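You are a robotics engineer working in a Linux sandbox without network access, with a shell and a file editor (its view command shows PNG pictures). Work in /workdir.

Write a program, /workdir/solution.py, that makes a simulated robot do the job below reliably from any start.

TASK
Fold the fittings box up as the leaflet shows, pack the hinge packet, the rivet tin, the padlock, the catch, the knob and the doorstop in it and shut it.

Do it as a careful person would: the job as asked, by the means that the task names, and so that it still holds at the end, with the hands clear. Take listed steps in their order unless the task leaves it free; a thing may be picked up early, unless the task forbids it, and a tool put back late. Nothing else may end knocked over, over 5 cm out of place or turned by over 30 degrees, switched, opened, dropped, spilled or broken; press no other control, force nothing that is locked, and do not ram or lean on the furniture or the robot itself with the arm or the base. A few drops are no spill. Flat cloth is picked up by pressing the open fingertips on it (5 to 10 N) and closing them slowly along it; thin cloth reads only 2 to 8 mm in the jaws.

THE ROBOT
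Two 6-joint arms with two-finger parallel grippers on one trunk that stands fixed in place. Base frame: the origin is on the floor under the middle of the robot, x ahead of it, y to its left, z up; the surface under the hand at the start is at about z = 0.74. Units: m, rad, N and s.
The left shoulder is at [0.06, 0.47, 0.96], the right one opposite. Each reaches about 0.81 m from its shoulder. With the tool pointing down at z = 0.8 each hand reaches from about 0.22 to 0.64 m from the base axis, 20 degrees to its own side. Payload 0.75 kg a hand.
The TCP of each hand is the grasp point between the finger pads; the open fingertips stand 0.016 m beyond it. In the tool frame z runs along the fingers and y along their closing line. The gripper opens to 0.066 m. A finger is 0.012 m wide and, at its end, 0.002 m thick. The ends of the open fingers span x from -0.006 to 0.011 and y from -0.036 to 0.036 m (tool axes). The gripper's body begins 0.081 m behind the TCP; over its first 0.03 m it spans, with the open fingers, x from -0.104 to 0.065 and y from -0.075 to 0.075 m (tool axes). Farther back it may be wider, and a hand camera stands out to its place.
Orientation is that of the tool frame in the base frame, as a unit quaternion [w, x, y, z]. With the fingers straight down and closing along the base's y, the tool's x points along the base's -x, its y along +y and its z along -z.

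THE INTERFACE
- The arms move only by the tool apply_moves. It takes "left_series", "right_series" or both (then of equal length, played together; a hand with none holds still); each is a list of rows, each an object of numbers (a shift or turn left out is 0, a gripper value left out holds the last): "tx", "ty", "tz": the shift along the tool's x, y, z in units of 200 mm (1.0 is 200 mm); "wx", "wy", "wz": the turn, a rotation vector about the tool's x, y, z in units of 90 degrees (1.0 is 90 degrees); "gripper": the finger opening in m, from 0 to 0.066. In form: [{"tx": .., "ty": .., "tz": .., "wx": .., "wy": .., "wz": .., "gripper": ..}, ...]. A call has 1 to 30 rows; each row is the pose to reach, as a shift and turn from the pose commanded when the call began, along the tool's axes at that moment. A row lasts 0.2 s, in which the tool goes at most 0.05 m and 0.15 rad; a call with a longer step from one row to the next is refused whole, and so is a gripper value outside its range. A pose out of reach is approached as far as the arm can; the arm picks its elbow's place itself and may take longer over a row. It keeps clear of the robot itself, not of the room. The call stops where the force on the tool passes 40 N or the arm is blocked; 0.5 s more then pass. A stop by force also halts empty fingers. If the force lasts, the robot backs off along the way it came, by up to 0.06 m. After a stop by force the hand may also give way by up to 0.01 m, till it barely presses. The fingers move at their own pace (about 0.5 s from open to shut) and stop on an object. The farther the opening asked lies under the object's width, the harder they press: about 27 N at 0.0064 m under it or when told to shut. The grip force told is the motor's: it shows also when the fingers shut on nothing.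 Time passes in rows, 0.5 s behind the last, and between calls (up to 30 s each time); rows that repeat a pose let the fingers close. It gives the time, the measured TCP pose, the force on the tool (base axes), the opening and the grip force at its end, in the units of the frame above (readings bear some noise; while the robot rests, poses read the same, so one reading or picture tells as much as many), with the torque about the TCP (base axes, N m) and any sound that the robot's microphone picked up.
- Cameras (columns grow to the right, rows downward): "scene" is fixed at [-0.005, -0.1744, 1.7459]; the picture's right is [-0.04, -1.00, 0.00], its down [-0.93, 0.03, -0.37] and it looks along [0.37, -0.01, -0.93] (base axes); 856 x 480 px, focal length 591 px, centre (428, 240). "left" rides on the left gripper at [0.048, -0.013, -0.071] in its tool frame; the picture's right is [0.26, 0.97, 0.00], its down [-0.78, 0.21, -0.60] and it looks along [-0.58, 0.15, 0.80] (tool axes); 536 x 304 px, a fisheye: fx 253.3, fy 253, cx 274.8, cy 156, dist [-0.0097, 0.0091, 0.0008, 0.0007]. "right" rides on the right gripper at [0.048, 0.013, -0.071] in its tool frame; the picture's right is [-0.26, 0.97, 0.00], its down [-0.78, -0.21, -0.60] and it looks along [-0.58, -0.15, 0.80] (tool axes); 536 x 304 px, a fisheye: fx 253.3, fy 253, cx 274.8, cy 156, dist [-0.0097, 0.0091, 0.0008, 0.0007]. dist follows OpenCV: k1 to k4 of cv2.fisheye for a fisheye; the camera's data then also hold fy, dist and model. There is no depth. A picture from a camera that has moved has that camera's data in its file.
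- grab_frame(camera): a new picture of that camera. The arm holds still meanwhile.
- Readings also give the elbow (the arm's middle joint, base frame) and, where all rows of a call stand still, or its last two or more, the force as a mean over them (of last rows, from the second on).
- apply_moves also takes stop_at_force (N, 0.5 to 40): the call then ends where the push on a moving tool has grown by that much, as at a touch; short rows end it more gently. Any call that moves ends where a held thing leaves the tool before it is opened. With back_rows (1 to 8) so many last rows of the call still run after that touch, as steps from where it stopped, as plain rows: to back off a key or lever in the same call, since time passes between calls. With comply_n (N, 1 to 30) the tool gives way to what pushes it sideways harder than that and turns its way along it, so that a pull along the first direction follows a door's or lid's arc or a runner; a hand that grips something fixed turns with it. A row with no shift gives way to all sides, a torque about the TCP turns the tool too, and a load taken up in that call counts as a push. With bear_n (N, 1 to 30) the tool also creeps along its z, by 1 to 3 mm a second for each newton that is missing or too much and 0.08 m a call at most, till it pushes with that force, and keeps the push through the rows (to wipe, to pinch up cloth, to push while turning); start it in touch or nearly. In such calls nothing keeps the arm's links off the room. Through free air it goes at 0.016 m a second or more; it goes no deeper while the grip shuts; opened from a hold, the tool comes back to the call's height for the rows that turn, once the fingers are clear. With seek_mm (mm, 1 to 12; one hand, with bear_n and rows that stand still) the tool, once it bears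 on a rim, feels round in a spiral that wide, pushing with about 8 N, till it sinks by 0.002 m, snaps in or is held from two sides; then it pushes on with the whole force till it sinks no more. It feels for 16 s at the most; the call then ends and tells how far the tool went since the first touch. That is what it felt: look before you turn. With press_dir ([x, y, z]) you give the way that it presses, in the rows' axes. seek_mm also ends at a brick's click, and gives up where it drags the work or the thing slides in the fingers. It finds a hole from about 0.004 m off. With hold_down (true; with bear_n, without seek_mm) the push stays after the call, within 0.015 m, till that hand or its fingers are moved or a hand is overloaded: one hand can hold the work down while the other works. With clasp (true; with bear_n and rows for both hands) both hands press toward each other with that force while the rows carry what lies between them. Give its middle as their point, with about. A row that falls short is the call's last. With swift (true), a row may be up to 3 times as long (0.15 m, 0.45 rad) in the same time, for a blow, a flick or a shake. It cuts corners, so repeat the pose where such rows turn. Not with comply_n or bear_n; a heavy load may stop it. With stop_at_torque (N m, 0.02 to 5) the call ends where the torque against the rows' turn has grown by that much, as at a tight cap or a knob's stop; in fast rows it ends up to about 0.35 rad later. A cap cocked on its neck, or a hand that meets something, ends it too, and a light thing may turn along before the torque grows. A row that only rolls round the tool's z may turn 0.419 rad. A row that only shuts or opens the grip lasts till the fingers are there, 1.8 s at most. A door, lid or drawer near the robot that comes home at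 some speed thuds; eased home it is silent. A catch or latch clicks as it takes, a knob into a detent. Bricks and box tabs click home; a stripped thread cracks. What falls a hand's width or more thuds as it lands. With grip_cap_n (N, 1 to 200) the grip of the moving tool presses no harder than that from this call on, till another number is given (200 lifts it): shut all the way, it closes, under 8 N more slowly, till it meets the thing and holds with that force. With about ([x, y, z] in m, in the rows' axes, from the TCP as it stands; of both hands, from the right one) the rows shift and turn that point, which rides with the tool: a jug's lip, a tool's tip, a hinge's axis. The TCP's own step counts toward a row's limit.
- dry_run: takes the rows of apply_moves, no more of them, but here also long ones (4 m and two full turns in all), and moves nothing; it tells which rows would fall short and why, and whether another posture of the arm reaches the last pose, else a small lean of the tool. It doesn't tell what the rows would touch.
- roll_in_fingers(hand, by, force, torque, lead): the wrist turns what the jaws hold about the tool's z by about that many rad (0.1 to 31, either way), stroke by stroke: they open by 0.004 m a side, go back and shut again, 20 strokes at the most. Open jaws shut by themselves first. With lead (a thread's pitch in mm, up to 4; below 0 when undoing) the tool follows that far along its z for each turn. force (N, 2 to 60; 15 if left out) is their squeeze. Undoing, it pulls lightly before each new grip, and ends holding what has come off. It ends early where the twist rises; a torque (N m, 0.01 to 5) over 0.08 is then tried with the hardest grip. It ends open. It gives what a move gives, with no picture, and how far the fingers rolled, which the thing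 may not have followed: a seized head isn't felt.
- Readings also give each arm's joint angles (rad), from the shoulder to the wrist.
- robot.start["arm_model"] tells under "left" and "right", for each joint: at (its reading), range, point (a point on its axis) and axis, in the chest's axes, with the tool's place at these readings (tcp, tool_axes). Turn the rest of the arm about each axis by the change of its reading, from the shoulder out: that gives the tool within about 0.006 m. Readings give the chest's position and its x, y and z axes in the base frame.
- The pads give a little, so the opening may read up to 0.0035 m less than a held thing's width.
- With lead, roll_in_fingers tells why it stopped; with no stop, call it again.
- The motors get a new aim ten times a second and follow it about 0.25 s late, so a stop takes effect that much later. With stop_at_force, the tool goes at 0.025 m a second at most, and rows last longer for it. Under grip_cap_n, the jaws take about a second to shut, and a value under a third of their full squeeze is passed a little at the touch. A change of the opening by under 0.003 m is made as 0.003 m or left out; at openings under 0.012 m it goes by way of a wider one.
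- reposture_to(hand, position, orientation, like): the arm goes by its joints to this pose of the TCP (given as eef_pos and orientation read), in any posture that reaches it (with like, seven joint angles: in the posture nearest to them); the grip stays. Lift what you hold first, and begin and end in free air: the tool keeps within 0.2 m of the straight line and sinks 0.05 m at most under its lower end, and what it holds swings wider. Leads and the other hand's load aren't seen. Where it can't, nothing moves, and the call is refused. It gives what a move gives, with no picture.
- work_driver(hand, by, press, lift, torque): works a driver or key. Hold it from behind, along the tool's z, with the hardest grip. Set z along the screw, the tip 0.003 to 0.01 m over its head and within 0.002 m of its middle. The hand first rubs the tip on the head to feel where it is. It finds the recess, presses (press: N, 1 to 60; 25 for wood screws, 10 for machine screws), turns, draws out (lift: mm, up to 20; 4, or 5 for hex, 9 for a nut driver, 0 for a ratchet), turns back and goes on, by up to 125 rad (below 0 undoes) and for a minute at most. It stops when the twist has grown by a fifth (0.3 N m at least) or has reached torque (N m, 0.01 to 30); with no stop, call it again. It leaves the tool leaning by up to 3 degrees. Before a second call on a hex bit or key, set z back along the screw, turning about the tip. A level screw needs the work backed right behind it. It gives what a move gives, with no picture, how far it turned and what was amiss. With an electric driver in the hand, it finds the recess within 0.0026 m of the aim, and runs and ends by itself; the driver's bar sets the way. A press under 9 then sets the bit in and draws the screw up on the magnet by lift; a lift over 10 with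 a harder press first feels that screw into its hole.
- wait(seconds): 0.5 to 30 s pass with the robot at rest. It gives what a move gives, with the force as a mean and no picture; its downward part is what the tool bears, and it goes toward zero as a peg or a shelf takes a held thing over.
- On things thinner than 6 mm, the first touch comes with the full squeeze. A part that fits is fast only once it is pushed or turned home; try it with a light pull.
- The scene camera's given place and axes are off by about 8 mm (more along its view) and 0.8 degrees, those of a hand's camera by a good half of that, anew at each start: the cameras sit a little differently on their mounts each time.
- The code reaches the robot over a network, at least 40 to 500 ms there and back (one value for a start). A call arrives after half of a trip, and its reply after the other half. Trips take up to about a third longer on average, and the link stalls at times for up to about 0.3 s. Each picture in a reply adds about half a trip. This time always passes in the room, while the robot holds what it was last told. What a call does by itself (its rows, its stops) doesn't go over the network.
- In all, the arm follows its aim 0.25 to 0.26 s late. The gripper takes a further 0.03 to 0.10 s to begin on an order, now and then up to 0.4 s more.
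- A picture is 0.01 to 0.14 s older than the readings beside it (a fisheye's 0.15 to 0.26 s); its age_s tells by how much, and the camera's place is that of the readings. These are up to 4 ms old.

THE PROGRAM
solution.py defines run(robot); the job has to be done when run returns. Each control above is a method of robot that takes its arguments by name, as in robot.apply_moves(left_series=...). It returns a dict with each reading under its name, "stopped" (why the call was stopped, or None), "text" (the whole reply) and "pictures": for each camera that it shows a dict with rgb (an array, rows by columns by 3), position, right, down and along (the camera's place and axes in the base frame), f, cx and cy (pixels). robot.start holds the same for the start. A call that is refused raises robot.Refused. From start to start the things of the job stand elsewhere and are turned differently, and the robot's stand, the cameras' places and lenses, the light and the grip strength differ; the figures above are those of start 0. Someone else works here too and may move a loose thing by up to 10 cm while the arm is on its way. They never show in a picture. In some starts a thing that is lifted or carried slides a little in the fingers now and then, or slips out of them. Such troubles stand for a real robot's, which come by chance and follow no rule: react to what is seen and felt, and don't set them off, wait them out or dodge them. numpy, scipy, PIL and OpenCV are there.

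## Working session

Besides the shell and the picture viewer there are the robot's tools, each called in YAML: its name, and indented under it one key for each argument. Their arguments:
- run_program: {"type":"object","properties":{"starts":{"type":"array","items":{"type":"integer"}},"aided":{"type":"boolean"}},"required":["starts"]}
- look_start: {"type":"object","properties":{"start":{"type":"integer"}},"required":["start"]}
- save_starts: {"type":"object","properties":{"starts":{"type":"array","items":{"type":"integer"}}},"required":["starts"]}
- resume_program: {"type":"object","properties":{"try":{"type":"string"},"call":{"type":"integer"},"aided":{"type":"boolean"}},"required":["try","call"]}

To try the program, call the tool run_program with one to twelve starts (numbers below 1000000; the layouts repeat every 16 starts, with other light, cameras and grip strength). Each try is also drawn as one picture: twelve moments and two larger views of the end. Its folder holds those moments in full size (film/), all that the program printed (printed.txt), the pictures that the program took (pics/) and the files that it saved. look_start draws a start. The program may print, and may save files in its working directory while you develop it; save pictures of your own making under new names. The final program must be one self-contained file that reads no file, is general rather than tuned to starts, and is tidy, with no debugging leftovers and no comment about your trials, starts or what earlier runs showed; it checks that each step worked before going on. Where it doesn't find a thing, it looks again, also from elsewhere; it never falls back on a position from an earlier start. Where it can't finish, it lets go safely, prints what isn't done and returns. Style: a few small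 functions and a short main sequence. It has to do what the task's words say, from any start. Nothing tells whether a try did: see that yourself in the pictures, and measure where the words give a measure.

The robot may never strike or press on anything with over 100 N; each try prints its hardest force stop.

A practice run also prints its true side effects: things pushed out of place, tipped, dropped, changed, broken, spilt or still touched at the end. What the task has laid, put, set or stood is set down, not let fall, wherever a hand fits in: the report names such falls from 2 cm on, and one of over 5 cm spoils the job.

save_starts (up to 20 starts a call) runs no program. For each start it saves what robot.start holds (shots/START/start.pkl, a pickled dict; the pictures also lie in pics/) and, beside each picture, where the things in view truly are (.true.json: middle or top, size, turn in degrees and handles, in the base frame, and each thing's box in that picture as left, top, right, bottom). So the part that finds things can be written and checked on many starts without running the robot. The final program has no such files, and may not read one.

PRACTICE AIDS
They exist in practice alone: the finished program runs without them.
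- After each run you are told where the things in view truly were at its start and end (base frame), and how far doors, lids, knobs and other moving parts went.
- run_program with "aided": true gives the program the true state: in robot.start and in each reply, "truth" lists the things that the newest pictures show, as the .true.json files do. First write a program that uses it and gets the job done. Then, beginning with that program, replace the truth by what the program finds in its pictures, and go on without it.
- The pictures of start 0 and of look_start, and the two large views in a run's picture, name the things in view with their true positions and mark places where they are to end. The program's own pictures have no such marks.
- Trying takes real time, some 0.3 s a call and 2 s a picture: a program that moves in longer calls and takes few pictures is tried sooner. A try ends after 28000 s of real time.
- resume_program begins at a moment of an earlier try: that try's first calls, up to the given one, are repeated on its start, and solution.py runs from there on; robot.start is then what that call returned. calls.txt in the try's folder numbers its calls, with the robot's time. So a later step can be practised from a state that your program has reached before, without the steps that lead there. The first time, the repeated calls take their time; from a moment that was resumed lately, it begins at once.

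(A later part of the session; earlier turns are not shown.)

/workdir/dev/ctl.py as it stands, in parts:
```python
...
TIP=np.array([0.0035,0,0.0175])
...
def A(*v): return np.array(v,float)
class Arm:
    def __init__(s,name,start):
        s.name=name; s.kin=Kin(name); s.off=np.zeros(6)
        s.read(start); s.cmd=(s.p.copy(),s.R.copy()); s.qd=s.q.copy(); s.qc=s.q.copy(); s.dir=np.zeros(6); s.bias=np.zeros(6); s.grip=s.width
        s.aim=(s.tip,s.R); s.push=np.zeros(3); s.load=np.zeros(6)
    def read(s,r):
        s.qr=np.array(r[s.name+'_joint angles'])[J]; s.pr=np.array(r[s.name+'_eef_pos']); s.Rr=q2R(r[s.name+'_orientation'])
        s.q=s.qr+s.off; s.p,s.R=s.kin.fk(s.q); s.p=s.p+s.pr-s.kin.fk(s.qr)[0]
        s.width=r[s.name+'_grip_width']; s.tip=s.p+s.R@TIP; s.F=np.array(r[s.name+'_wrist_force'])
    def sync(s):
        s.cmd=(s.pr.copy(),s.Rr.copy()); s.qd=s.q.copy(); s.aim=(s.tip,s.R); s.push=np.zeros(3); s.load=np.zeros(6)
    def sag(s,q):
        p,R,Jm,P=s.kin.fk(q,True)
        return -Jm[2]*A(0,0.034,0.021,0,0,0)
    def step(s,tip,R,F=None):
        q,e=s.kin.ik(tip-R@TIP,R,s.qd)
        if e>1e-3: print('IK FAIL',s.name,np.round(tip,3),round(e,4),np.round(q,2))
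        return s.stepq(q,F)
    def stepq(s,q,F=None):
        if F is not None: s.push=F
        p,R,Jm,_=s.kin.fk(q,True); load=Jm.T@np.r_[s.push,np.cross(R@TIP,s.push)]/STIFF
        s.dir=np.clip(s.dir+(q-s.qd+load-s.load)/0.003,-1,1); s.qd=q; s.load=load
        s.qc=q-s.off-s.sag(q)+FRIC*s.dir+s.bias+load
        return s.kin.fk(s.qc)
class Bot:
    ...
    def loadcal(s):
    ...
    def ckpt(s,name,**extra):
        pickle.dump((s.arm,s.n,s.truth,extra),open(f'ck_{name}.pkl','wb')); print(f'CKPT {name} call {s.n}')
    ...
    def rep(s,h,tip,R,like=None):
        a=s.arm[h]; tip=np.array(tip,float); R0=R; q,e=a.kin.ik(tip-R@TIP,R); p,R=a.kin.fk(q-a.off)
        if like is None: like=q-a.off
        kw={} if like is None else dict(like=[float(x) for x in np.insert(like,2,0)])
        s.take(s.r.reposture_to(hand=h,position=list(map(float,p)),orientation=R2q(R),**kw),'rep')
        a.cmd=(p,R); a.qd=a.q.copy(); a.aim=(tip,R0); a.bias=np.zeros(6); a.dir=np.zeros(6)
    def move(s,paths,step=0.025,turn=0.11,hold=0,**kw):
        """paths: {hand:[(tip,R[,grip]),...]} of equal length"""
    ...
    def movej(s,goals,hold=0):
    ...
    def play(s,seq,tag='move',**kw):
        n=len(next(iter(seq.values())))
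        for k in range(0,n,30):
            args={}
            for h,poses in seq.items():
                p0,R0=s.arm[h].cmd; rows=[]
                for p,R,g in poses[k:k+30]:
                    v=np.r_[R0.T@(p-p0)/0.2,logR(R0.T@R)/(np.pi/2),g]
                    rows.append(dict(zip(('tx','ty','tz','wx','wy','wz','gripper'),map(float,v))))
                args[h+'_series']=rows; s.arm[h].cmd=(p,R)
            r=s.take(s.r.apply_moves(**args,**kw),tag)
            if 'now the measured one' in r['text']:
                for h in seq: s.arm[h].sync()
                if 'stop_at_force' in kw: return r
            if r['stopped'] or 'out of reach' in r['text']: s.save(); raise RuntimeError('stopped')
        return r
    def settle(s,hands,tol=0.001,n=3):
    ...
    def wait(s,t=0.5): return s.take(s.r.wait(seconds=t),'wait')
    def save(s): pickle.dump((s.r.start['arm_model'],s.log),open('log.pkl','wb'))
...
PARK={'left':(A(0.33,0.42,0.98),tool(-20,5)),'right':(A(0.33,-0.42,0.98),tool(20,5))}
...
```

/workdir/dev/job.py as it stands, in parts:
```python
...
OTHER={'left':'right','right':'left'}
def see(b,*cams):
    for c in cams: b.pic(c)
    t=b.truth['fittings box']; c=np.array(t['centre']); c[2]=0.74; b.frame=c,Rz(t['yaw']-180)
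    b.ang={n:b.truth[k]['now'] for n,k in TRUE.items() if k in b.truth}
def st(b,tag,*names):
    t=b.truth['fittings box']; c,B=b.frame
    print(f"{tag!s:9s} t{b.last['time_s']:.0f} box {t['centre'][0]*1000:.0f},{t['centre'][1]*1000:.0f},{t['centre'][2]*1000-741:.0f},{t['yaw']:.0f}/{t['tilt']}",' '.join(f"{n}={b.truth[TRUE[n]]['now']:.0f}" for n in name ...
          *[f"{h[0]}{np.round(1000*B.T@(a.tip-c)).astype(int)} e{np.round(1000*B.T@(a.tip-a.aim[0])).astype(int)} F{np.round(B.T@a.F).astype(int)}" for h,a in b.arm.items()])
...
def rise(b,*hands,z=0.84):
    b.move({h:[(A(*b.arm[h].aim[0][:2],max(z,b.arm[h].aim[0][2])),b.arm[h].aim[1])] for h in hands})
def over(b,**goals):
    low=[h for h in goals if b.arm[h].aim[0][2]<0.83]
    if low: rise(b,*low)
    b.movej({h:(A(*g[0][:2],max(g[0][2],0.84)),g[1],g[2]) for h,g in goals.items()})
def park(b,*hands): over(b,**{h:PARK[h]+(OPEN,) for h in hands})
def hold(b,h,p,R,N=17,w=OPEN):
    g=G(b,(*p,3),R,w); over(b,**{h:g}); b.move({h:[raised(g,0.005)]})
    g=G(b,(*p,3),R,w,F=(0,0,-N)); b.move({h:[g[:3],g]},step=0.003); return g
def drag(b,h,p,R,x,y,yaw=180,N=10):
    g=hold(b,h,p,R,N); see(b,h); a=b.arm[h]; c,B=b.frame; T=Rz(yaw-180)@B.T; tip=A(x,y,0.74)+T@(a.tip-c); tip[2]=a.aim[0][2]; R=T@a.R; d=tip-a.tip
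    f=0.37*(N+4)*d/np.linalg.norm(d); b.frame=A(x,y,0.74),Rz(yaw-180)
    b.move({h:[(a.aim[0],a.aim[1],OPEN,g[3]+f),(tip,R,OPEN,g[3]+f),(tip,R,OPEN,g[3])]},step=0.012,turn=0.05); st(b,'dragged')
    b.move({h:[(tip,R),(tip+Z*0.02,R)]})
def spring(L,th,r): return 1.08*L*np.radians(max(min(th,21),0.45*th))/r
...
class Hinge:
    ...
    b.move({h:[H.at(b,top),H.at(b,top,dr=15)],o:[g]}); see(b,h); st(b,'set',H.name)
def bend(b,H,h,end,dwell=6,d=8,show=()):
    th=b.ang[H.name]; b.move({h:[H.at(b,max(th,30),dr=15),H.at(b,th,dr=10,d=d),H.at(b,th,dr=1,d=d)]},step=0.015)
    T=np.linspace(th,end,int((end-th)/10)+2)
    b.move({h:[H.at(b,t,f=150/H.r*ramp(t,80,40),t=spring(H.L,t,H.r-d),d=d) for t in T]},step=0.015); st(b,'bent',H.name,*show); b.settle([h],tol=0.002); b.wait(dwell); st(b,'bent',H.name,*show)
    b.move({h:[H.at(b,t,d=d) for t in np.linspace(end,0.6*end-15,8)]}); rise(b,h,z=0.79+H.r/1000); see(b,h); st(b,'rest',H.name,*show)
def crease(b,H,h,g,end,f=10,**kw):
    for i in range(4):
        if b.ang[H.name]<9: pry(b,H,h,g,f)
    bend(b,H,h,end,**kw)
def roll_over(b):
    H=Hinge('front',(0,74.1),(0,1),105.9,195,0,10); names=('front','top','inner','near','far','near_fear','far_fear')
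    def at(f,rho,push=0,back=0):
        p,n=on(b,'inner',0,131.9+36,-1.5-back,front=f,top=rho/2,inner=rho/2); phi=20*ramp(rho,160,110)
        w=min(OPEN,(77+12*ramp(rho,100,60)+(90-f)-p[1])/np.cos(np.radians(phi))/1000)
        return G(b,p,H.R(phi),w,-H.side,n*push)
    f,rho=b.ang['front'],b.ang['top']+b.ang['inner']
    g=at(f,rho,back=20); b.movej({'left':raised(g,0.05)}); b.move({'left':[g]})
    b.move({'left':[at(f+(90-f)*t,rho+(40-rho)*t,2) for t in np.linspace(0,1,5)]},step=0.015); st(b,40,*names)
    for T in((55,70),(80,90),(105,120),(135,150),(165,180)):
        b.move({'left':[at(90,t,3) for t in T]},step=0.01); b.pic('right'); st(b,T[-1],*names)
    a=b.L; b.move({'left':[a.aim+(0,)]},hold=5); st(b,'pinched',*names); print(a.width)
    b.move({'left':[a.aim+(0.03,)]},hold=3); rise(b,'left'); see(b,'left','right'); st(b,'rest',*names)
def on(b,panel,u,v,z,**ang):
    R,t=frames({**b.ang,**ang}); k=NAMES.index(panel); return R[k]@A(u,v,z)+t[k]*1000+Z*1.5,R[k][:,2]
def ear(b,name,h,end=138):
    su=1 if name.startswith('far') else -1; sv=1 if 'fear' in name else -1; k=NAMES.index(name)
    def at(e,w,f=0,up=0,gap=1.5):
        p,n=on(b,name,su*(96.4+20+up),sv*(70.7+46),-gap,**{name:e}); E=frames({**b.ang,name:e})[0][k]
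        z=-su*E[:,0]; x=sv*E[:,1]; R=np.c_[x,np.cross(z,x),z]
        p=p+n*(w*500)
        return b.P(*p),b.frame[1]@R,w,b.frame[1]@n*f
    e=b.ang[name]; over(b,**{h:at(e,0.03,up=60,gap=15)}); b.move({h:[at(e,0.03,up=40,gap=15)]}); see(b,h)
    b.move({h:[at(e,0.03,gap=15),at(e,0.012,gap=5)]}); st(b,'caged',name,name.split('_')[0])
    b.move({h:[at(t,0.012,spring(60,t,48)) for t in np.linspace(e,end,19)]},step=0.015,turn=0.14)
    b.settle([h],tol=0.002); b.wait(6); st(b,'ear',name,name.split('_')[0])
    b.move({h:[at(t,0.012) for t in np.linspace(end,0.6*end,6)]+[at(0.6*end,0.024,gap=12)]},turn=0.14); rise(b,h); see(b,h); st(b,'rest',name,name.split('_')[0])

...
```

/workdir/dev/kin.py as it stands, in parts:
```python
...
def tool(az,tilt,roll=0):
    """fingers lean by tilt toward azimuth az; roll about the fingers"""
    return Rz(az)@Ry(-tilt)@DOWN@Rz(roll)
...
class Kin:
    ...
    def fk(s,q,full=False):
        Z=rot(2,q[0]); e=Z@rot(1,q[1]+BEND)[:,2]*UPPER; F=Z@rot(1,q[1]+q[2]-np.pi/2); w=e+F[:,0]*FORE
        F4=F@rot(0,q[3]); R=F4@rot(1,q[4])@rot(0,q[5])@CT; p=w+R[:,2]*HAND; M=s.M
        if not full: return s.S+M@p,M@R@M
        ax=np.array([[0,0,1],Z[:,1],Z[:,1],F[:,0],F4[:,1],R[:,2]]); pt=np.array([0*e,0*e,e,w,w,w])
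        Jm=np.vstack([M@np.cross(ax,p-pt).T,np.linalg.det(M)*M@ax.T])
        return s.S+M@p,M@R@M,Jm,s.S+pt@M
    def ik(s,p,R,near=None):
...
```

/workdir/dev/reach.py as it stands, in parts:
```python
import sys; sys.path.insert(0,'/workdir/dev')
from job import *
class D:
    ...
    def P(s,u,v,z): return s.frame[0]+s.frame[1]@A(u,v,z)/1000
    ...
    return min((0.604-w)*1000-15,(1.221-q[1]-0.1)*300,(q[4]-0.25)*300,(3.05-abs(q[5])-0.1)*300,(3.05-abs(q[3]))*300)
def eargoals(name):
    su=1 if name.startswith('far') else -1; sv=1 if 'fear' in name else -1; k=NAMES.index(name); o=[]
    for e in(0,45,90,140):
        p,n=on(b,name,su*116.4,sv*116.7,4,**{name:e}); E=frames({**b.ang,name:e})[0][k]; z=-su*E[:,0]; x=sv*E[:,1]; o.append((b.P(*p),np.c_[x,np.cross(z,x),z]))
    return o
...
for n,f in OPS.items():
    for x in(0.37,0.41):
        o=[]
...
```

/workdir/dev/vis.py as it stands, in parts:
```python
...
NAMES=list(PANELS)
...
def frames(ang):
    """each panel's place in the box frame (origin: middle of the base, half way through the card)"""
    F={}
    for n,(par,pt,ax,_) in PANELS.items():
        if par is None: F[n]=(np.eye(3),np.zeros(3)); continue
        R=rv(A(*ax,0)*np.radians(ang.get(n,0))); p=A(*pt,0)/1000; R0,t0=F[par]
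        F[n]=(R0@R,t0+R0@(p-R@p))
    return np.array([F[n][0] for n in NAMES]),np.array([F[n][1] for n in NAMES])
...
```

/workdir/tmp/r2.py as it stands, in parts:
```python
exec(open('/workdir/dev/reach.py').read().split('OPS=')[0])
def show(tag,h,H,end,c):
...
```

View /workdir/tmp/a.png

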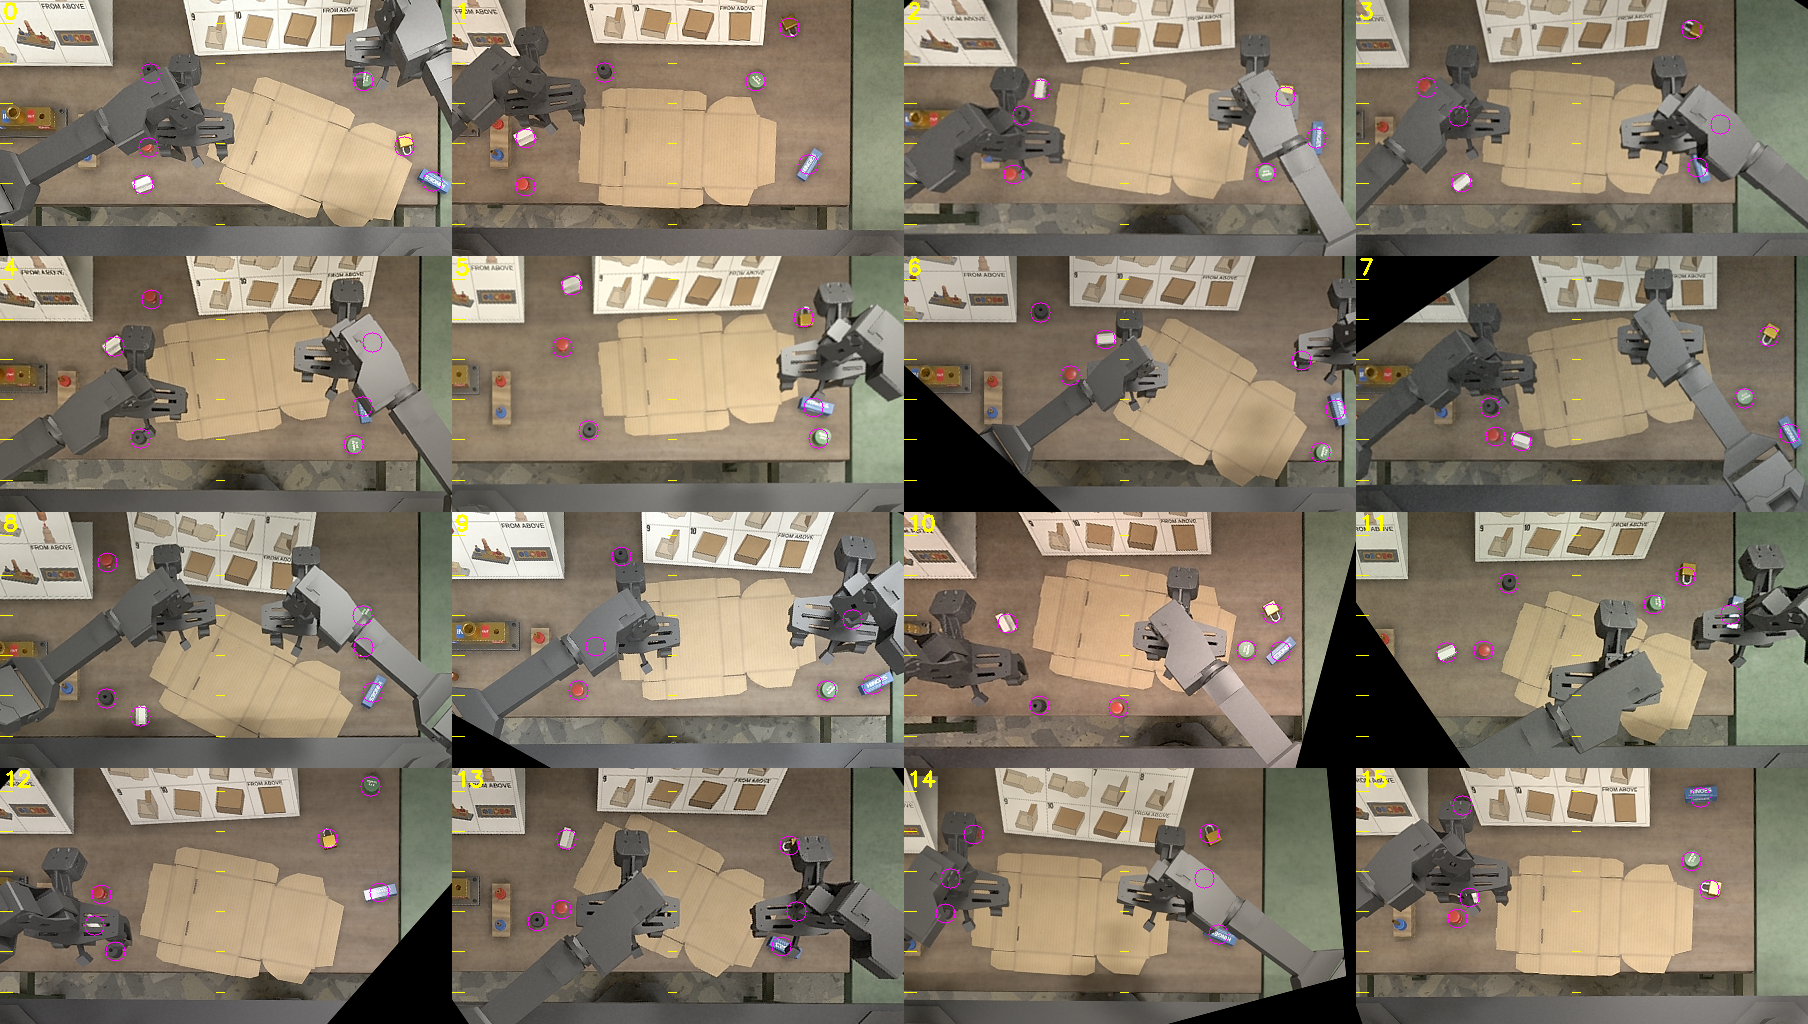

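```bash
cd /workdir; python3 - <<'EOF'
s=open('dev/job.py').read()
i=s.index('def ear(')
s=s[:i]+'''def ear_goal(b,name,e,w=0.012,f=0,up=0,gap=1.5):
    su=1 if name.startswith('far') else -1; sv=1 if 'fear' in name else -1; k=NAMES.index(name)
    p,n=on(b,name,su*(96.4+20+up),sv*(70.7+46),-gap,**{name:e}); E=frames({**b.ang,name:e})[0][k]
    z=-su*E[:,0]
    if su>0: out=A(0.7,-0.7*sv,0); z=z+0.22*(out@E[:,1])*E[:,1]+0.18*max(out@n,0)*n; z/=np.linalg.norm(z)
    x=sv*E[:,1]; x=x-z*(x@z); x/=np.linalg.norm(x)
    return b.P(*(p+n*w*500)),b.frame[1]@np.c_[x,np.cross(z,x),z],w,b.frame[1]@n*f
def ear(b,name,h,end=138):
    at=lambda *a,**k:ear_goal(b,name,*a,**k)
    e=b.ang[name]; over(b,**{h:at(e,0.03,up=60,gap=15)}); b.move({h:[at(e,0.03,up=40,gap=15)]}); see(b,h)
    b.move({h:[at(e,0.03,gap=15),at(e,0.012,gap=5)]})
    b.move({h:[at(t,f=spring(60,t,48)) for t in np.linspace(e,end,19)]},step=0.015,turn=0.14)
    b.settle([h],tol=0.002); b.wait(6); st(b,'ear',name,name.split('_')[0])
    b.move({h:[at(t) for t in np.linspace(end,0.6*end,6)]+[at(0.6*end,0.024,gap=12)]},turn=0.14); rise(b,h); see(b,h); st(b,'rest',name,name.split('_')[0])
SIDES=[Hinge('far',(96.4,15),(1,0),51.4,141,-90,30),Hinge('near',(-96.4,15),(-1,0),51.4,141,-90,12)]
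WINGS=[Hinge('far_wing',(92.3,-205),(1,0),43.2,126,90,30),Hinge('near_wing',(-92.3,-205),(-1,0),43.2,126,90,12)]
FRONT=Hinge('front',(0,74.1),(0,1),105.9,195,0,8)
FLAP=Hinge('flap',(0,-263.3),(0,-1),42.8,175,0,8)
BACK=Hinge('back',(0,-74.1),(0,-1),190.7,193,0,8)
HR=tool(90,35); HL=tool(-90,35)
'''
open('dev/job.py','w').write(s)
s=open('dev/reach.py').read()
i=s.index('def eargoals'); j=s.index('def arc')
s=s[:i]+"def eargoals(name): return [ear_goal(b,name,e) for e in(0,45,90,115,140)]\n"+s[j:]
open('dev/reach.py','w').write(s.replace('(0.37,0.41)','(0.38,0.40)'))
EOF
python3 dev/reach.py
cat > solution.py <<'EOF'
import sys; sys.path.insert(0,'/workdir/dev')
from job import *
def run(robot):
    b=Bot(robot); b.loadcal()
    for h in PARK: b.rep(h,*PARK[h])
    see(b,'scene')
    drag(b,'right',(0,-5),HR,0.40,0.08); see(b,'right'); st(b,'placed')
    g=hold(b,'right',(0,-5),HR); see(b,'right'); st(b,'held')
    for H in SIDES: crease(b,H,'left',g,133)
    b.ckpt('sides',frame=b.frame,ang=b.ang,g=g)
    b.move({'right':[g[:3]]}); g=hold(b,'right',(0,-55),HR); see(b,'right')
    for n in('near_fear','far_fear'): ear(b,n,'left')
    b.ckpt('ears',frame=b.frame,ang=b.ang,g=g)
    b.save()
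EOF
```

```text
                  -0.08 -0.06 -0.04 -0.02  0.00  0.02  0.04  0.06  0.08  0.10  0.12  0.14  0.16  0.18  0.20
far side     0.38   -64   -64   -64   -23    -0    18    32    43    53    38    18    -6   -40   -68   -68
far side     0.40   -63   -64   -64   -64   -32    -7    11    25    36    24     2   -27   -69   -68   -68
near side    0.38    55    73    78    78    80    83    70    58    47    36    18    -6   -40   -68   -68
near side    0.40    47    65    84    90    93    82    70    57    42    24     2   -27   -69   -68   -68
front ears   0.38   -47   -42   -41    -2    12    26    40    49    46    42    37    32    23     1   -30
front ears   0.40   -60   -45   -42   -41    -2    12    25    35    30    26    20    14     7   -18   -64
back ears    0.38    29    46    40    26    12    -2   -41   -42   -47   -62   -78   -94  -110  -126  -143
back ears    0.40    18    35    25    12    -2   -41   -42   -45   -60   -75   -90  -106  -122  -138  -154
far wing     0.38  -107   -89   -72   -68   -68   -69   -30     1    23    42    50    39    28    16     0
far wing     0.40  -116   -99   -82   -67   -68   -68   -64   -18     8    29    33    23    12    -7   -37
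near wing    0.38  -107   -89   -72   -68   -68   -69   -30     1    19    30    41    53    66    79    79
near wing    0.40  -116   -99   -82   -67   -68   -68   -64   -18     8    29    40    53    66    79    92
flap         0.38   -98   -80   -67   -68   -68   -53   -13    13    29    31    34    39    45    52    61
flap         0.40  -108   -90   -73   -68   -68   -69   -36    -4    19    37    47    52    58    65    74
back         0.38    29    41    46    52    59    66    60    45    29    13    -3   -20   -36   -53   -70
back         0.40    18    35    51    63    70    63    48    33    18     2   -13   -30   -46   -63   -79
front        0.38    60    77    80    79    78    78    77    68    61    54    48    42    23     1   -30
front        0.40    49    65    80    89    89    90    87    79    72    61    46    29     8   -18   -64
```

run_program:
  starts: [3]
  aided: true

```text
start 3: the program crashed; ended at 54 s after 36 calls; force stops 1, the hardest at 40 N; side effects: none; picture: runs/029_start3/film.png
truly, at the start (base frame, m): fittings box middle [0.431, 0.046, 0.741], turned 175.0 degrees; hinge packet middle [0.342, -0.304, 0.75], turned -164.0 degrees; fittings box inside top [0.431, 0.045, 0.743], turned 175.0 degrees; rivet tin middle [0.45, -0.361, 0.75], turned 37.0 degrees; padlock middle [0.686, -0.288, 0.748], turned 63.0 degrees; catch middle [0.304, 0.286, 0.748], turned -53.0 degrees; knob middle [0.542, 0.375, 0.752], turned 35.0 degrees; doorstop middle [0.468, 0.294, 0.751], turned -63.0 degrees; fittings box right front ear middle [0.318, 0.157, 0.741], turned to -0.0 degrees (shut 90.0, open 0.0); fittings box inner wall middle [0.445, 0.203, 0.741], turned to -0.0 degrees (shut 90.0, open 0.0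); fittings box wall top middle [0.442, 0.174, 0.741], turned to -0.0 degrees (shut 90.0, open 0.0); fittings box front wall middle [0.44, 0.146, 0.741], turned to -0.0 degrees (shut 90.0, open 0.0); fittings box right lid wing middle [0.302, -0.14, 0.741], turned to 0.0 degrees (shut 90.0, open 0.0); fittings box lid middle [0.413, -0.147, 0.741], turned to 0.0 degrees (shut 90.0, open 0.0); fittings box right back ear middle [0.3, -0.041, 0.741], turned to 0.0 degrees (shut 90.0, open 0.0); fittings box right side middle [0.309, 0.058, 0.741], turned to 0.0 degrees (shut 90.0, open 0.0)
truly, at the end (base frame, m): fittings box middle [0.395, 0.071, 0.741], turned 179.0 degrees; hinge packet middle [0.342, -0.304, 0.75], turned -164.0 degrees; fittings box inside top [0.395, 0.069, 0.743], turned 179.0 degrees; rivet tin middle [0.45, -0.361, 0.75], turned 37.0 degrees; padlock middle [0.686, -0.288, 0.748], turned 63.0 degrees; catch middle [0.304, 0.286, 0.748], turned -53.0 degrees; knob middle [0.542, 0.375, 0.752], turned 35.0 degrees; doorstop middle [0.468, 0.294, 0.751], turned -63.0 degrees; fittings box back wall middle [0.393, -0.029, 0.742], turned to 0.0 degrees (shut 90.0, open 0.0); fittings box front wall middle [0.397, 0.171, 0.742], turned to 0.2 degrees (shut 90.0, open 0.0); fittings box left side middle [0.511, 0.069, 0.758], turned to 40.2 degrees (shut 90.0, open 0.0); fittings box right side middle [0.273, 0.073, 0.742], turned to 0.2 degrees (shut 90.0, open 0.0); fittings box wall top middle [0.398, 0.2, 0.742], turned to 0.0 degrees (shut 90.0, open 0.0); fittings box left back ear middle [0.509, -0.031, 0.758], turned to 0.3 degrees (shut 90.0, open 0.0); fittings box left front ear middle [0.513, 0.169, 0.758], turned to 0.0 degrees (shut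 90.0, open 0.0); fittings box right back ear middle [0.271, -0.026, 0.742], turned to 0.3 degrees (shut 90.0, open 0.0)
truly, parts that move: fittings box right front ear turns from 90 (shut) to 0 (open) degrees: -0 at the start, -0 to 0.2 on the way, 0.2 at the end; fittings box inner wall turns from 90 (shut) to 0 (open) degrees: -0 at the start, -0 to -0 on the way, 0 at the end; fittings box wall top turns from 90 (shut) to 0 (open) degrees: -0 at the start, -0 to -0 on the way, 0 at the end; fittings box front wall turns from 90 (shut) to 0 (open) degrees: -0 at the start, -0 to 0.2 on the way, 0.2 at the end; fittings box right lid wing turns from 90 (shut) to 0 (open) degrees: 0 at the start, 0 to 0 on the way, 0 at the end; fittings box lid turns from 90 (shut) to 0 (open) degrees: 0 at the start, 0 to 0 on the way, 0 at the end; fittings box right back ear turns from 90 (shut) to 0 (open) degrees: 0 at the start, 0 to 0.3 on the way, 0.3 at the end; fittings box right side turns from 90 (shut) to 0 (open) degrees: 0 at the start, 0 to 0.2 on the way, 0.2 at the end
x 408,70,0,178/0  l[-92 347 234] e[-2  0 -6] F[ 4 -1  0] r[ 2 -4  4] e[ 1 -4 -2] F[ 1  2 23]
in        t30 box 408,70,0,178/0 far=4 l[112  15  10] e[-3  4  3] F[30 -9 -7] r[ 1 -4  4] e[ 0 -4 -2] F[-8 -3 23]
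pried     t32 box 408,70,0,178/0 far=13 l[70 -7 34] e[-34 -18  -6] F[11 -7 -4] r[ 1 -4  4] e[ 0 -4 -2] F[-6 -1 22]
set       t34 box 408,70,0,178/0 far=13 l[119  11  56] e[3 0 7] F[-18   9   2] r[ 1 -4  3] e[ 0 -3 -2] F[ 5  6 23]
bent      t39 box 407,70,0,178/0 far=40 l[47  8 42] e[-8 -3 -1] F[ 4 -1  3] r[ 1 -4  3] e[ 0 -4 -2] F[ 3  6 24]
bent      t48 box 407,70,0,178/0 far=40 l[54 12 43] e[-1  1  0] F[15 -9 -6] r[ 1 -4  3] e[ 0 -4 -2] F[ 3  5 25]
rest      t52 box 407,70,0,178/0 far=40 l[ 96  14 107] e[8 3 6] F[ 2 -1 -6] r[ 2 -4  3] e[ 0 -4 -2] F[ 4  5 24]
   !! stops so far: 1, the hardest at 40 N
   !! stopped in row 6 (right hand): the force on the tool passed its limit at 40 N (the readings are from after the stop) (hand on the other arm); the commanded pose is now the measured one
Traceback (most recent call last):
  File "solution.py", line 9, in run
    for H in SIDES: crease(b,H,'left',g,133)
                    ~~~~~~^^^^^^^^^^^^^^^^^^
  File "/workdir/dev/job.py", line 59, in crease
    if b.ang[H.name]<9: pry(b,H,h,g,f)
                        ~~~^^^^^^^^^^^
  File "/workdir/dev/job.py", line 47, in pry
    th=b.ang[H.name]; a=H.at(b,0,dr=5); over(b,**{h:a}); b.move({h:[raised(a,0.003)]}); b.settle([h]); see(b,h)
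                                        ~~~~^^^^^^^^^^^
  File "/workdir/dev/job.py", line 23, in over
    b.movej({h:(A(*g[0][:2],max(g[0][2],0.84)),g[1],g[2]) for h,g in goals.items()})
    ~~~~~~~^^^^^^^^^^^^^^^^^^^^^^^^^^^^^^^^^^^^^^^^^^^^^^^^^^^^^^^^^^^^^^^^^^^^^^^^^
  File "/workdir/dev/ctl.py", line 89, in movej
    return s.play({h:[s.arm[h].stepq(q0+d*min(1,i/n))+(s.arm[h].grip,) for i in range(1,n+1+hold)] for h,(q0,d) in Q.items()})
           ~~~~~~^^^^^^^^^^^^^^^^^^^^^^^^^^^^^^^^^^^^^^^^^^^^^^^^^^^^^^^^^^^^^^^^^^^^^^^^^^^^^^^^^^^^^^^^^^^^^^^^^^^^^^^^^^^^^
  File "/workdir/dev/ctl.py", line 104, in play
    if r['stopped'] or 'out of reach' in r['text']: s.save(); raise RuntimeError('stopped')
                                                              ^^^^^^^^^^^^^^^^^^^^^^^^^^^^^
RuntimeError: stopped
```

```bash
cd /workdir; python3 - <<'EOF'
s=open('dev/ctl.py').read()
s=s.replace('''class Arm:
''','''BODY=np.array([(0,41,-15,14),(0,-41,-15,14),(0,45,-50,26),(0,-45,-50,26),(0,-55,-95,26),(0,-20,-95,28),(0,20,-95,28),(0,55,-95,26),(-78,0,-100,34),(-45,0,-105,28),(50,0,-80,24),(0,0,-135,38),(0,0,-170,35)])/1000
def balls(a,q):
    p,R,_,P=a.kin.fk(q,True); c=BODY[:,:3].copy(); c[:4,1]-=np.sign(c[:4,1])*(0.033-a.width/2)
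    return np.vstack([np.c_[c@R.T+p,BODY[:,3]],[np.r_[P[3]+(P[2]-P[3])*t,0.04] for t in(0,0.2,0.4,0.6)]])
def gap(a,b): return (np.linalg.norm(a[:,None,:3]-b[None,:,:3],axis=2)-a[:,None,3]-b[None,:,3]).min()
class Arm:
''')
s=s.replace('''        for k in range(0,n,30):
            args={}''','''        Q={h:[a.kin.ik(p,R)[0]+a.off for p,R,_ in seq[h]] if h in seq else [a.q]*n for h,a in s.arm.items()}
        g=min(gap(balls(s.L,x),balls(s.R,y)) for x,y in zip(Q['left'],Q['right']))
        if g<0.003: print('   near',round(g*1000),'call',s.n+1)
        for k in range(0,n,30):
            args={}''')
open('dev/ctl.py','w').write(s)
s=open('dev/job.py').read()
i=s.index('def over('); j=s.index('def park(')
s=s[:i]+'''def over(b,z=0.84,**goals):
    for h,g in goals.items():
        a=b.arm[h]; o=balls(b.arm[OTHER[h]],b.arm[OTHER[h]].q); end=(A(*g[0][:2],max(g[0][2],z)),g[1],g[2]); start=(A(*a.aim[0][:2],max(a.aim[0][2],z)),a.aim[1]); best=[]
        for out in(0,0.05,0.1,0.15,0.2):
            d=A(0,out*(1 if h=='left' else -1),0); way=[start]+([(start[0]+d,start[1]),(end[0]+d,end[1])] if out else [])+[end]
            Q=[a.kin.ik(w[0]-w[1]@TIP,w[1])[0] for w in way]
            c=min(gap(balls(a,p+(q-p)*t),o) for p,q in zip(Q,Q[1:]) for t in np.linspace(0,1,9))
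            best.append((min(c,0.02)-out/100,way))
        way=max(best,key=lambda t:t[0])[1]
        if a.aim[0][2]<z-0.005: b.move({h:way[:1]})
        for w in way[1:]: b.movej({h:w})
'''+s[j:]
s=s.replace('dwell=6,d=8,','dwell=6,d=14,').replace("H.at(b,th,dr=10,d=d),H.at(b,th,dr=1,d=d)]},step=0.015)","H.at(b,th,dr=6,d=d)]},step=0.015); b.settle([h],tol=0.002)")
open('dev/job.py','w').write(s)
EOF
```

```text
(no output)
```

run_program:
  starts: [3]
  aided: true

```text
start 3: the program crashed; ended at 127 s after 85 calls; force stops 0; side effects: order box is still touched; picture: runs/030_start3/film.png
truly, at the start (base frame, m): fittings box middle [0.431, 0.046, 0.741], turned 175.0 degrees; hinge packet middle [0.342, -0.304, 0.75], turned -164.0 degrees; fittings box inside top [0.431, 0.045, 0.743], turned 175.0 degrees; rivet tin middle [0.45, -0.361, 0.75], turned 37.0 degrees; padlock middle [0.686, -0.288, 0.748], turned 63.0 degrees; catch middle [0.304, 0.286, 0.748], turned -53.0 degrees; knob middle [0.542, 0.375, 0.752], turned 35.0 degrees; doorstop middle [0.468, 0.294, 0.751], turned -63.0 degrees; fittings box right front ear middle [0.318, 0.157, 0.741], turned to -0.0 degrees (shut 90.0, open 0.0); fittings box inner wall middle [0.445, 0.203, 0.741], turned to -0.0 degrees (shut 90.0, open 0.0); fittings box wall top middle [0.442, 0.174, 0.741], turned to -0.0 degrees (shut 90.0, open 0.0); fittings box front wall middle [0.44, 0.146, 0.741], turned to -0.0 degrees (shut 90.0, open 0.0); fittings box right lid wing middle [0.302, -0.14, 0.741], turned to 0.0 degrees (shut 90.0, open 0.0); fittings box lid middle [0.413, -0.147, 0.741], turned to 0.0 degrees (shut 90.0, open 0.0); fittings box right back ear middle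 [0.3, -0.041, 0.741], turned to 0.0 degrees (shut 90.0, open 0.0); fittings box right side middle [0.309, 0.058, 0.741], turned to 0.0 degrees (shut 90.0, open 0.0)
truly, at the end (base frame, m): fittings box middle [0.408, 0.067, 0.741], turned 179.0 degrees; hinge packet middle [0.342, -0.304, 0.75], turned -164.0 degrees; fittings box inside top [0.408, 0.065, 0.743], turned 179.0 degrees; rivet tin middle [0.45, -0.361, 0.75], turned 37.0 degrees; padlock middle [0.686, -0.288, 0.748], turned 63.0 degrees; catch middle [0.304, 0.286, 0.748], turned -53.0 degrees; knob middle [0.542, 0.375, 0.752], turned 35.0 degrees; doorstop middle [0.468, 0.294, 0.751], turned -63.0 degrees; fittings box back wall middle [0.406, -0.033, 0.741], turned to 0.2 degrees (shut 90.0, open 0.0); fittings box right front ear middle [0.329, 0.146, 0.776], turned to 76.4 degrees (shut 90.0, open 0.0); fittings box left back ear middle [0.511, -0.034, 0.766], turned to -0.9 degrees (shut 90.0, open 0.0); fittings box right back ear middle [0.299, -0.03, 0.764], turned to -1.2 degrees (shut 90.0, open 0.0); fittings box left side middle [0.512, 0.065, 0.766], turned to 72.0 degrees (shut 90.0, open 0.0); fittings box right side middle [0.301, 0.069, 0.765], turned to 66.3 degrees (shut 90.0, open 0.0); fittings box front wall middle [0.41, 0.167, 0.742], turned to 0.1 degrees (shut 90.0, open 0.0); fittings box lid middle [0.404, -0.127, 0.742], turned to -0.1 degrees (shut 90.0, open 0.0)
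truly, parts that move: fittings box right front ear turns from 90 (shut) to 0 (open) degrees: -0 at the start, -3.4 to 148.4 on the way, 76.4 at the end; fittings box inner wall turns from 90 (shut) to 0 (open) degrees: -0 at the start, -0 to -0 on the way, -0 at the end; fittings box wall top turns from 90 (shut) to 0 (open) degrees: -0 at the start, -0 to -0 on the way, 0 at the end; fittings box front wall turns from 90 (shut) to 0 (open) degrees: -0 at the start, -0 to 0.3 on the way, 0.1 at the end; fittings box right lid wing turns from 90 (shut) to 0 (open) degrees: 0 at the start, 0 to 0 on the way, 0 at the end; fittings box lid turns from 90 (shut) to 0 (open) degrees: 0 at the start, -0.1 to 0 on the way, -0.1 at the end; fittings box right back ear turns from 90 (shut) to 0 (open) degrees: 0 at the start, -3.4 to 0.3 on the way, -1.2 at the end; fittings box right side turns from 90 (shut) to 0 (open) degrees: 0 at the start, 0 to 136 on the way, 66.3 at the end
 r[ 2 -5  3] e[-1 -4 -2] F[13 11 22]
   near -28 call 46
pried     t66 box 408,69,0,179/0 near=5 l[-73  21  43] e[31 10  4] F[ 0 -1 -7] r[ 2 -6  3] e[-1 -5 -2] F[ 7  6 22]
   near -9 call 47
set       t68 box 408,69,0,179/0 near=5 l[-117   12   49] e[ 0 -1  1] F[ 5 -8 -7] r[ 1 -5  3] e[-1 -5 -2] F[-3 -3 20]
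   near -30 call 55
in        t75 box 409,69,0,179/0 near=5 l[-114   11    6] e[1 0 1] F[-20  12   6] r[ 2 -5  4] e[ 0 -6 -2] F[19 18 21]
   near -29 call 56
pried     t77 box 409,68,0,179/0 near=65 l[-85  14  42] e[19  4  4] F[-5 -2 -5] r[ 2 -6  4] e[ 0 -6 -2] F[14 13 21]
   near -11 call 57
set       t78 box 409,68,0,179/0 near=31 l[-115   12   50] e[1 0 2] F[ 6 -9 -7] r[ 1 -5  3] e[ 0 -7 -2] F[ 4  5 22]
   near -12 call 60
bent      t83 box 409,68,0,179/0 near=135 l[-54  12  40] e[4 1 2] F[-6  6  9] r[ 1 -5  3] e[ 0 -7 -2] F[ 2  3 21]
   near 2 call 62
bent      t92 box 409,68,0,179/0 near=131 l[-59  10  38] e[-1  0  1] F[ 1 -2 -4] r[ 1 -5  3] e[ 0 -7 -2] F[ 0  1 22]
   near 0 call 66
rest      t96 box 409,68,0,179/0 near=76 l[-90   7 102] e[-4 -4  1] F[ 0  0 -8] r[ 1 -5  3] e[ 0 -7 -2] F[ 0  0 21]
CKPT sides call 67
   near -1 call 69
ear       t122 box 408,67,0,179/0 near_fear=132 near=66 l[-74  33  30] e[1 0 2] F[ 2 -4 -5] r[  2 -56   3] e[ 1 -4 -2] F[ 1  3 24]
rest      t126 box 408,67,0,179/0 near_fear=76 near=66 l[-54  81 100] e[3 4 0] F[ 1  0 -6] r[  2 -55   3] e[ 1 -5 -2] F[ 2  4 25]
Traceback (most recent call last):
  File "solution.py", line 12, in run
    for n in('near_fear','far_fear'): ear(b,n,'left')
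                                      ~~~^^^^^^^^^^^^
  File "/workdir/dev/job.py", line 92, in ear
    e=b.ang[name]; over(b,**{h:at(e,0.03,up=60,gap=15)}); b.move({h:[at(e,0.03,up=40,gap=15)]}); see(b,h)
                   ~~~~^^^^^^^^^^^^^^^^^^^^^^^^^^^^^^^^^
  File "/workdir/dev/job.py", line 30, in over
    for w in way[1:]: b.movej({h:w})
                      ~~~~~~~^^^^^^^
  File "/workdir/dev/ctl.py", line 89, in movej
    a=s.arm[h]; q,e=a.kin.ik(np.array(w[0])-w[1]@TIP,w[1]); assert e<1e-4,(h,q,e)
                                                                   ^^^^^^
AssertionError: ('left', array([ 0.45001725,  1.15260574,  0.35994949,  0.27905575,  1.84510538, -1.08330004]), np.float64(0.0009129616788539074))
```

```bash
cd /workdir; cut -c1-110 runs/030_start3/printed.txt | head -12
```

```text
calibration of start 3
dragged   t14 box 410,70,0,178/0  l[-72 340 235] e[-2  0 -5] F[ 4 -1  0] r[  6 -10   4] e[ 8 -9 -2] F[-2 -6 19
placed    t15 box 410,71,0,178/0  l[-94 346 235] e[-1  0 -5] F[ 5 -1  0] r[-12   5  23] e[ 0 -3 -3] F[ 9 13 -8
held      t20 box 409,70,0,178/0  l[-93 347 235] e[-2  0 -5] F[ 4 -1  1] r[ 2 -4  3] e[ 1 -4 -2] F[ 1  4 24]
in        t31 box 408,70,0,179/0 far=1 l[112  17   7] e[-4  6  1] F[30 -9 -7] r[ 1 -4  4] e[ 0 -4 -2] F[-6  0 
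   near -10 call 24
pried     t33 box 408,71,0,179/0 far=12 l[71 -5 33] e[-33 -17  -7] F[12 -7 -2] r[ 0 -4  4] e[-1 -4 -2] F[-10  
set       t34 box 408,71,0,179/0 far=12 l[119  10  53] e[2 2 4] F[-17  10   2] r[ 1 -5  3] e[-1 -4 -2] F[ 3  5
   near -3 call 29
bent      t40 box 407,71,0,179/0 far=136 l[54 12 36] e[-5  1 -2] F[ 8 -2 10] r[ 1 -5  3] e[-1 -4 -2] F[ 3  4 2
bent      t49 box 407,71,0,179/0 far=124 l[61 11 41] e[2 0 2] F[ 0  1 -3] r[ 1 -5  3] e[-1 -4 -2] F[ 2  3 24]
rest      t52 box 407,71,0,179/0 far=72 l[ 91  10 102] e[ 5 -1  0] F[ 2 -1 -6] r[ 2 -5  3] e[-1 -4 -2] F[ 1  3
```

```bash
cd /workdir; python3 - <<'EOF'
s=open('dev/job.py').read()
s=s.replace('''    b.move({h:[(a.aim[0],a.aim[1],OPEN,g[3]+f),(tip,R,OPEN,g[3]+f),(tip,R,OPEN,g[3])]},step=0.012,turn=0.05); st(b,'dragged')
    b.move({h:[(tip,R),(tip+Z*0.02,R)]})''','''    b.move({h:[(a.aim[0],a.aim[1],OPEN,g[3]+f),(tip,R,OPEN,g[3]+f)]},step=0.012,turn=0.05)
    for i in range(3):
        e=(tip-a.tip)*A(1,1,0)
        if np.linalg.norm(e)<0.003: break
        b.move({h:[(a.aim[0]+e,R,OPEN,g[3]+f)]})
    st(b,'dragged'); b.move({h:[(tip,R,OPEN,g[3]),(tip,R),(tip+Z*0.02,R)]})''')
open('dev/job.py','w').write(s)
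s=open('dev/ctl.py').read()
s=s.replace("a.kin.ik(p,R)[0]+a.off for","a.kin.ik(p,R)[0]+a.off-a.load for").replace('if g<0.003:','if g<-0.003:').replace('assert e<1e-4','assert e<1e-2')
open('dev/ctl.py','w').write(s)
EOF
cat > solution.py <<'EOF'
import sys; sys.path.insert(0,'/workdir/dev')
from job import *
def run(robot):
    b=Bot(robot); b.loadcal()
    for h in PARK: b.rep(h,*PARK[h])
    see(b,'scene')
    drag(b,'right',(0,-5),HR,0.40,0.08); see(b,'right'); st(b,'placed')
    g=hold(b,'right',(0,-5),HR); see(b,'right'); st(b,'held')
    for H in SIDES: crease(b,H,'left',g,141)
    b.ckpt('sides',frame=b.frame,ang=b.ang,g=g)
    b.move({'right':[g[:3]]}); g=hold(b,'right',(0,-55),HR); see(b,'right')
    for n in('near_fear','far_fear'): ear(b,n,'left',142)
    b.ckpt('ears',frame=b.frame,ang=b.ang,g=g)
    crease(b,FRONT,'left',g,100,f=5,show=('top','inner','near','far','near_fear','far_fear'))
    b.ckpt('front',frame=b.frame,ang=b.ang,g=g)
    roll_over(b)
    b.ckpt('rolled',frame=b.frame,ang=b.ang,g=g)
    b.save()
EOF
cat > dev/p.sh <<'EOF'
#!/bin/bash
# p.sh RUN [from] : compact print of a run
cat /workdir/runs/$1*/printed.txt | sed 's/  */ /g; s/\[ /[/g' | tail -n +${2:-1} | head -n ${3:-200}
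EOF
chmod +x dev/p.sh
```

```text
(no output)
```

run_program:
  starts: [3]
  aided: true

```text
start 3: the program crashed; ended at 190 s after 121 calls; force stops 0; side effects: order box is still touched; picture: runs/031_start3/film.png
truly, at the start (base frame, m): fittings box middle [0.431, 0.046, 0.741], turned 175.0 degrees; hinge packet middle [0.342, -0.304, 0.75], turned -164.0 degrees; fittings box inside top [0.431, 0.045, 0.743], turned 175.0 degrees; rivet tin middle [0.45, -0.361, 0.75], turned 37.0 degrees; padlock middle [0.686, -0.288, 0.748], turned 63.0 degrees; catch middle [0.304, 0.286, 0.748], turned -53.0 degrees; knob middle [0.542, 0.375, 0.752], turned 35.0 degrees; doorstop middle [0.468, 0.294, 0.751], turned -63.0 degrees; fittings box right front ear middle [0.318, 0.157, 0.741], turned to -0.0 degrees (shut 90.0, open 0.0); fittings box inner wall middle [0.445, 0.203, 0.741], turned to -0.0 degrees (shut 90.0, open 0.0); fittings box wall top middle [0.442, 0.174, 0.741], turned to -0.0 degrees (shut 90.0, open 0.0); fittings box front wall middle [0.44, 0.146, 0.741], turned to -0.0 degrees (shut 90.0, open 0.0); fittings box right lid wing middle [0.302, -0.14, 0.741], turned to 0.0 degrees (shut 90.0, open 0.0); fittings box lid middle [0.413, -0.147, 0.741], turned to 0.0 degrees (shut 90.0, open 0.0); fittings box right back ear middle [0.3, -0.041, 0.741], turned to 0.0 degrees (shut 90.0, open 0.0); fittings box right side middle [0.309, 0.058, 0.741], turned to 0.0 degrees (shut 90.0, open 0.0)
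truly, at the end (base frame, m): fittings box middle [0.398, 0.074, 0.741], turned -179.0 degrees; hinge packet middle [0.342, -0.304, 0.75], turned -164.0 degrees; fittings box inside top [0.398, 0.072, 0.743], turned -179.0 degrees; rivet tin middle [0.45, -0.361, 0.75], turned 37.0 degrees; padlock middle [0.686, -0.288, 0.748], turned 63.0 degrees; catch middle [0.304, 0.286, 0.748], turned -53.0 degrees; knob middle [0.542, 0.375, 0.752], turned 35.0 degrees; doorstop middle [0.468, 0.294, 0.751], turned -63.0 degrees; fittings box back wall middle [0.4, -0.026, 0.742], turned to 0.3 degrees (shut 90.0, open 0.0); fittings box inner wall middle [0.396, 0.197, 0.809], turned to 1.4 degrees (shut 90.0, open 0.0); fittings box left back ear middle [0.504, -0.023, 0.766], turned to -0.6 degrees (shut 90.0, open 0.0); fittings box right back ear middle [0.292, -0.027, 0.765], turned to -5.6 degrees (shut 90.0, open 0.0); fittings box left side middle [0.502, 0.076, 0.766], turned to 73.4 degrees (shut 90.0, open 0.0); fittings box right side middle [0.293, 0.072, 0.766], turned to 71.0 degrees (shut 90.0, open 0.0); fittings box wall top middle [0.396, 0.181, 0.785], turned to 2.7 degrees (shut 90.0, open 0.0); fittings box lid middle [0.401, -0.12, 0.742], turned to -0.3 degrees (shut 90.0, open 0.0)
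truly, parts that move: fittings box right front ear turns from 90 (shut) to 0 (open) degrees: -0 at the start, -19.1 to 152.5 on the way, 79.1 at the end; fittings box inner wall turns from 90 (shut) to 0 (open) degrees: -0 at the start, -0.3 to 13 on the way, 1.4 at the end; fittings box wall top turns from 90 (shut) to 0 (open) degrees: -0 at the start, -0 to 14.7 on the way, 2.7 at the end; fittings box front wall turns from 90 (shut) to 0 (open) degrees: -0 at the start, -0 to 93.8 on the way, 52.5 at the end; fittings box right lid wing turns from 90 (shut) to 0 (open) degrees: 0 at the start, 0 to 0 on the way, 0 at the end; fittings box lid turns from 90 (shut) to 0 (open) degrees: 0 at the start, -0.3 to 0 on the way, -0.3 at the end; fittings box right back ear turns from 90 (shut) to 0 (open) degrees: 0 at the start, -19.1 to 0.3 on the way, -5.6 at the end; fittings box right side turns from 90 (shut) to 0 (open) degrees: 0 at the start, 0 to 143.1 on the way, 71 at the end
2] F[-3 -4 27]
in        t159 box 398,75,0,-179/0 front=0 l[  4 147   4] e[-1  0 -1] F[-8 11  8] r[  0 -55   3] e[-1 -5 -2] F[-5 -8 24]
pried     t162 box 398,74,0,-179/0 front=30 l[  4 116  76] e[-1 -7  2] F[-1  5 -6] r[  0 -55   3] e[-1 -5 -2] F[ 5  3 22]
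set       t163 box 398,74,0,-179/0 front=9 l[  4 135  84] e[ 0 -1  1] F[ 9 -8 -6] r[  0 -54   3] e[-1 -5 -2] F[ 1  2 25]
in        t169 box 398,74,0,-179/0 front=8 l[  4 143   4] e[-1 -4 -1] F[-8 12  6] r[  0 -54   4] e[-1 -5 -2] F[-5 -9 24]
pried     t172 box 398,74,2,-179/2 front=38 l[  1 113  74] e[ -3 -10   0] F[ 3  0 -9] r[  0 -54   4] e[-1 -5 -2] F[-1 -4 24]
set       t173 box 398,74,0,-179/0 front=14 l[  3 134  83] e[-1 -1  0] F[ 8 -6 -6] r[  0 -54   4] e[-1 -5 -2] F[-1 -2 26]
bent      t179 box 398,74,0,-179/0 front=94 top=9 inner=6 near=71 far=74 near_fear=79 far_fear=102 l[  6  31 107] e[ 1 -1  1] F[0 4 6] r[  0 -54   3] e[-1 -5 -2] F[-1 -2 27]
bent      t186 box 398,74,0,-179/0 front=94 top=9 inner=6 near=71 far=74 near_fear=79 far_fear=103 l[  5  30 106] e[ 1 -2  0] F[-2  3  5] r[  0 -55   3] e[-1 -5 -2] F[ 0 -1 28]
rest      t190 box 398,74,0,-179/0 front=52 top=3 inner=1 near=71 far=73 near_fear=79 far_fear=83 l[  7 118 156] e[2 1 1] F[ 1 -1 -7] r[  0 -55   3] e[-1 -5 -2] F[ 0  0 27]
CKPT front call 120
Traceback (most recent call last):
  File "solution.py", line 16, in run
    roll_over(b)
    ~~~~~~~~~^^^
  File "/workdir/dev/job.py", line 79, in roll_over
    g=at(f,rho,back=20); b.movej({'left':raised(g,0.05)}); b.move({'left':[g]})
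                         ~~~~~~~^^^^^^^^^^^^^^^^^^^^^^^^^
  File "/workdir/dev/ctl.py", line 94, in movej
    return s.play({h:[s.arm[h].stepq(q0+d*min(1,i/n))+(s.arm[h].grip,) for i in range(1,n+1+hold)] for h,(q0,d) in Q.items()})
           ~~~~~~^^^^^^^^^^^^^^^^^^^^^^^^^^^^^^^^^^^^^^^^^^^^^^^^^^^^^^^^^^^^^^^^^^^^^^^^^^^^^^^^^^^^^^^^^^^^^^^^^^^^^^^^^^^^^
  File "/workdir/dev/ctl.py", line 108, in play
    r=s.take(s.r.apply_moves(**args,**kw),tag)
             ~~~~~~~~~~~~~~~^^^^^^^^^^^^^
Refused: -0.021666864870322697 is not a number from 0 to 0.066
```

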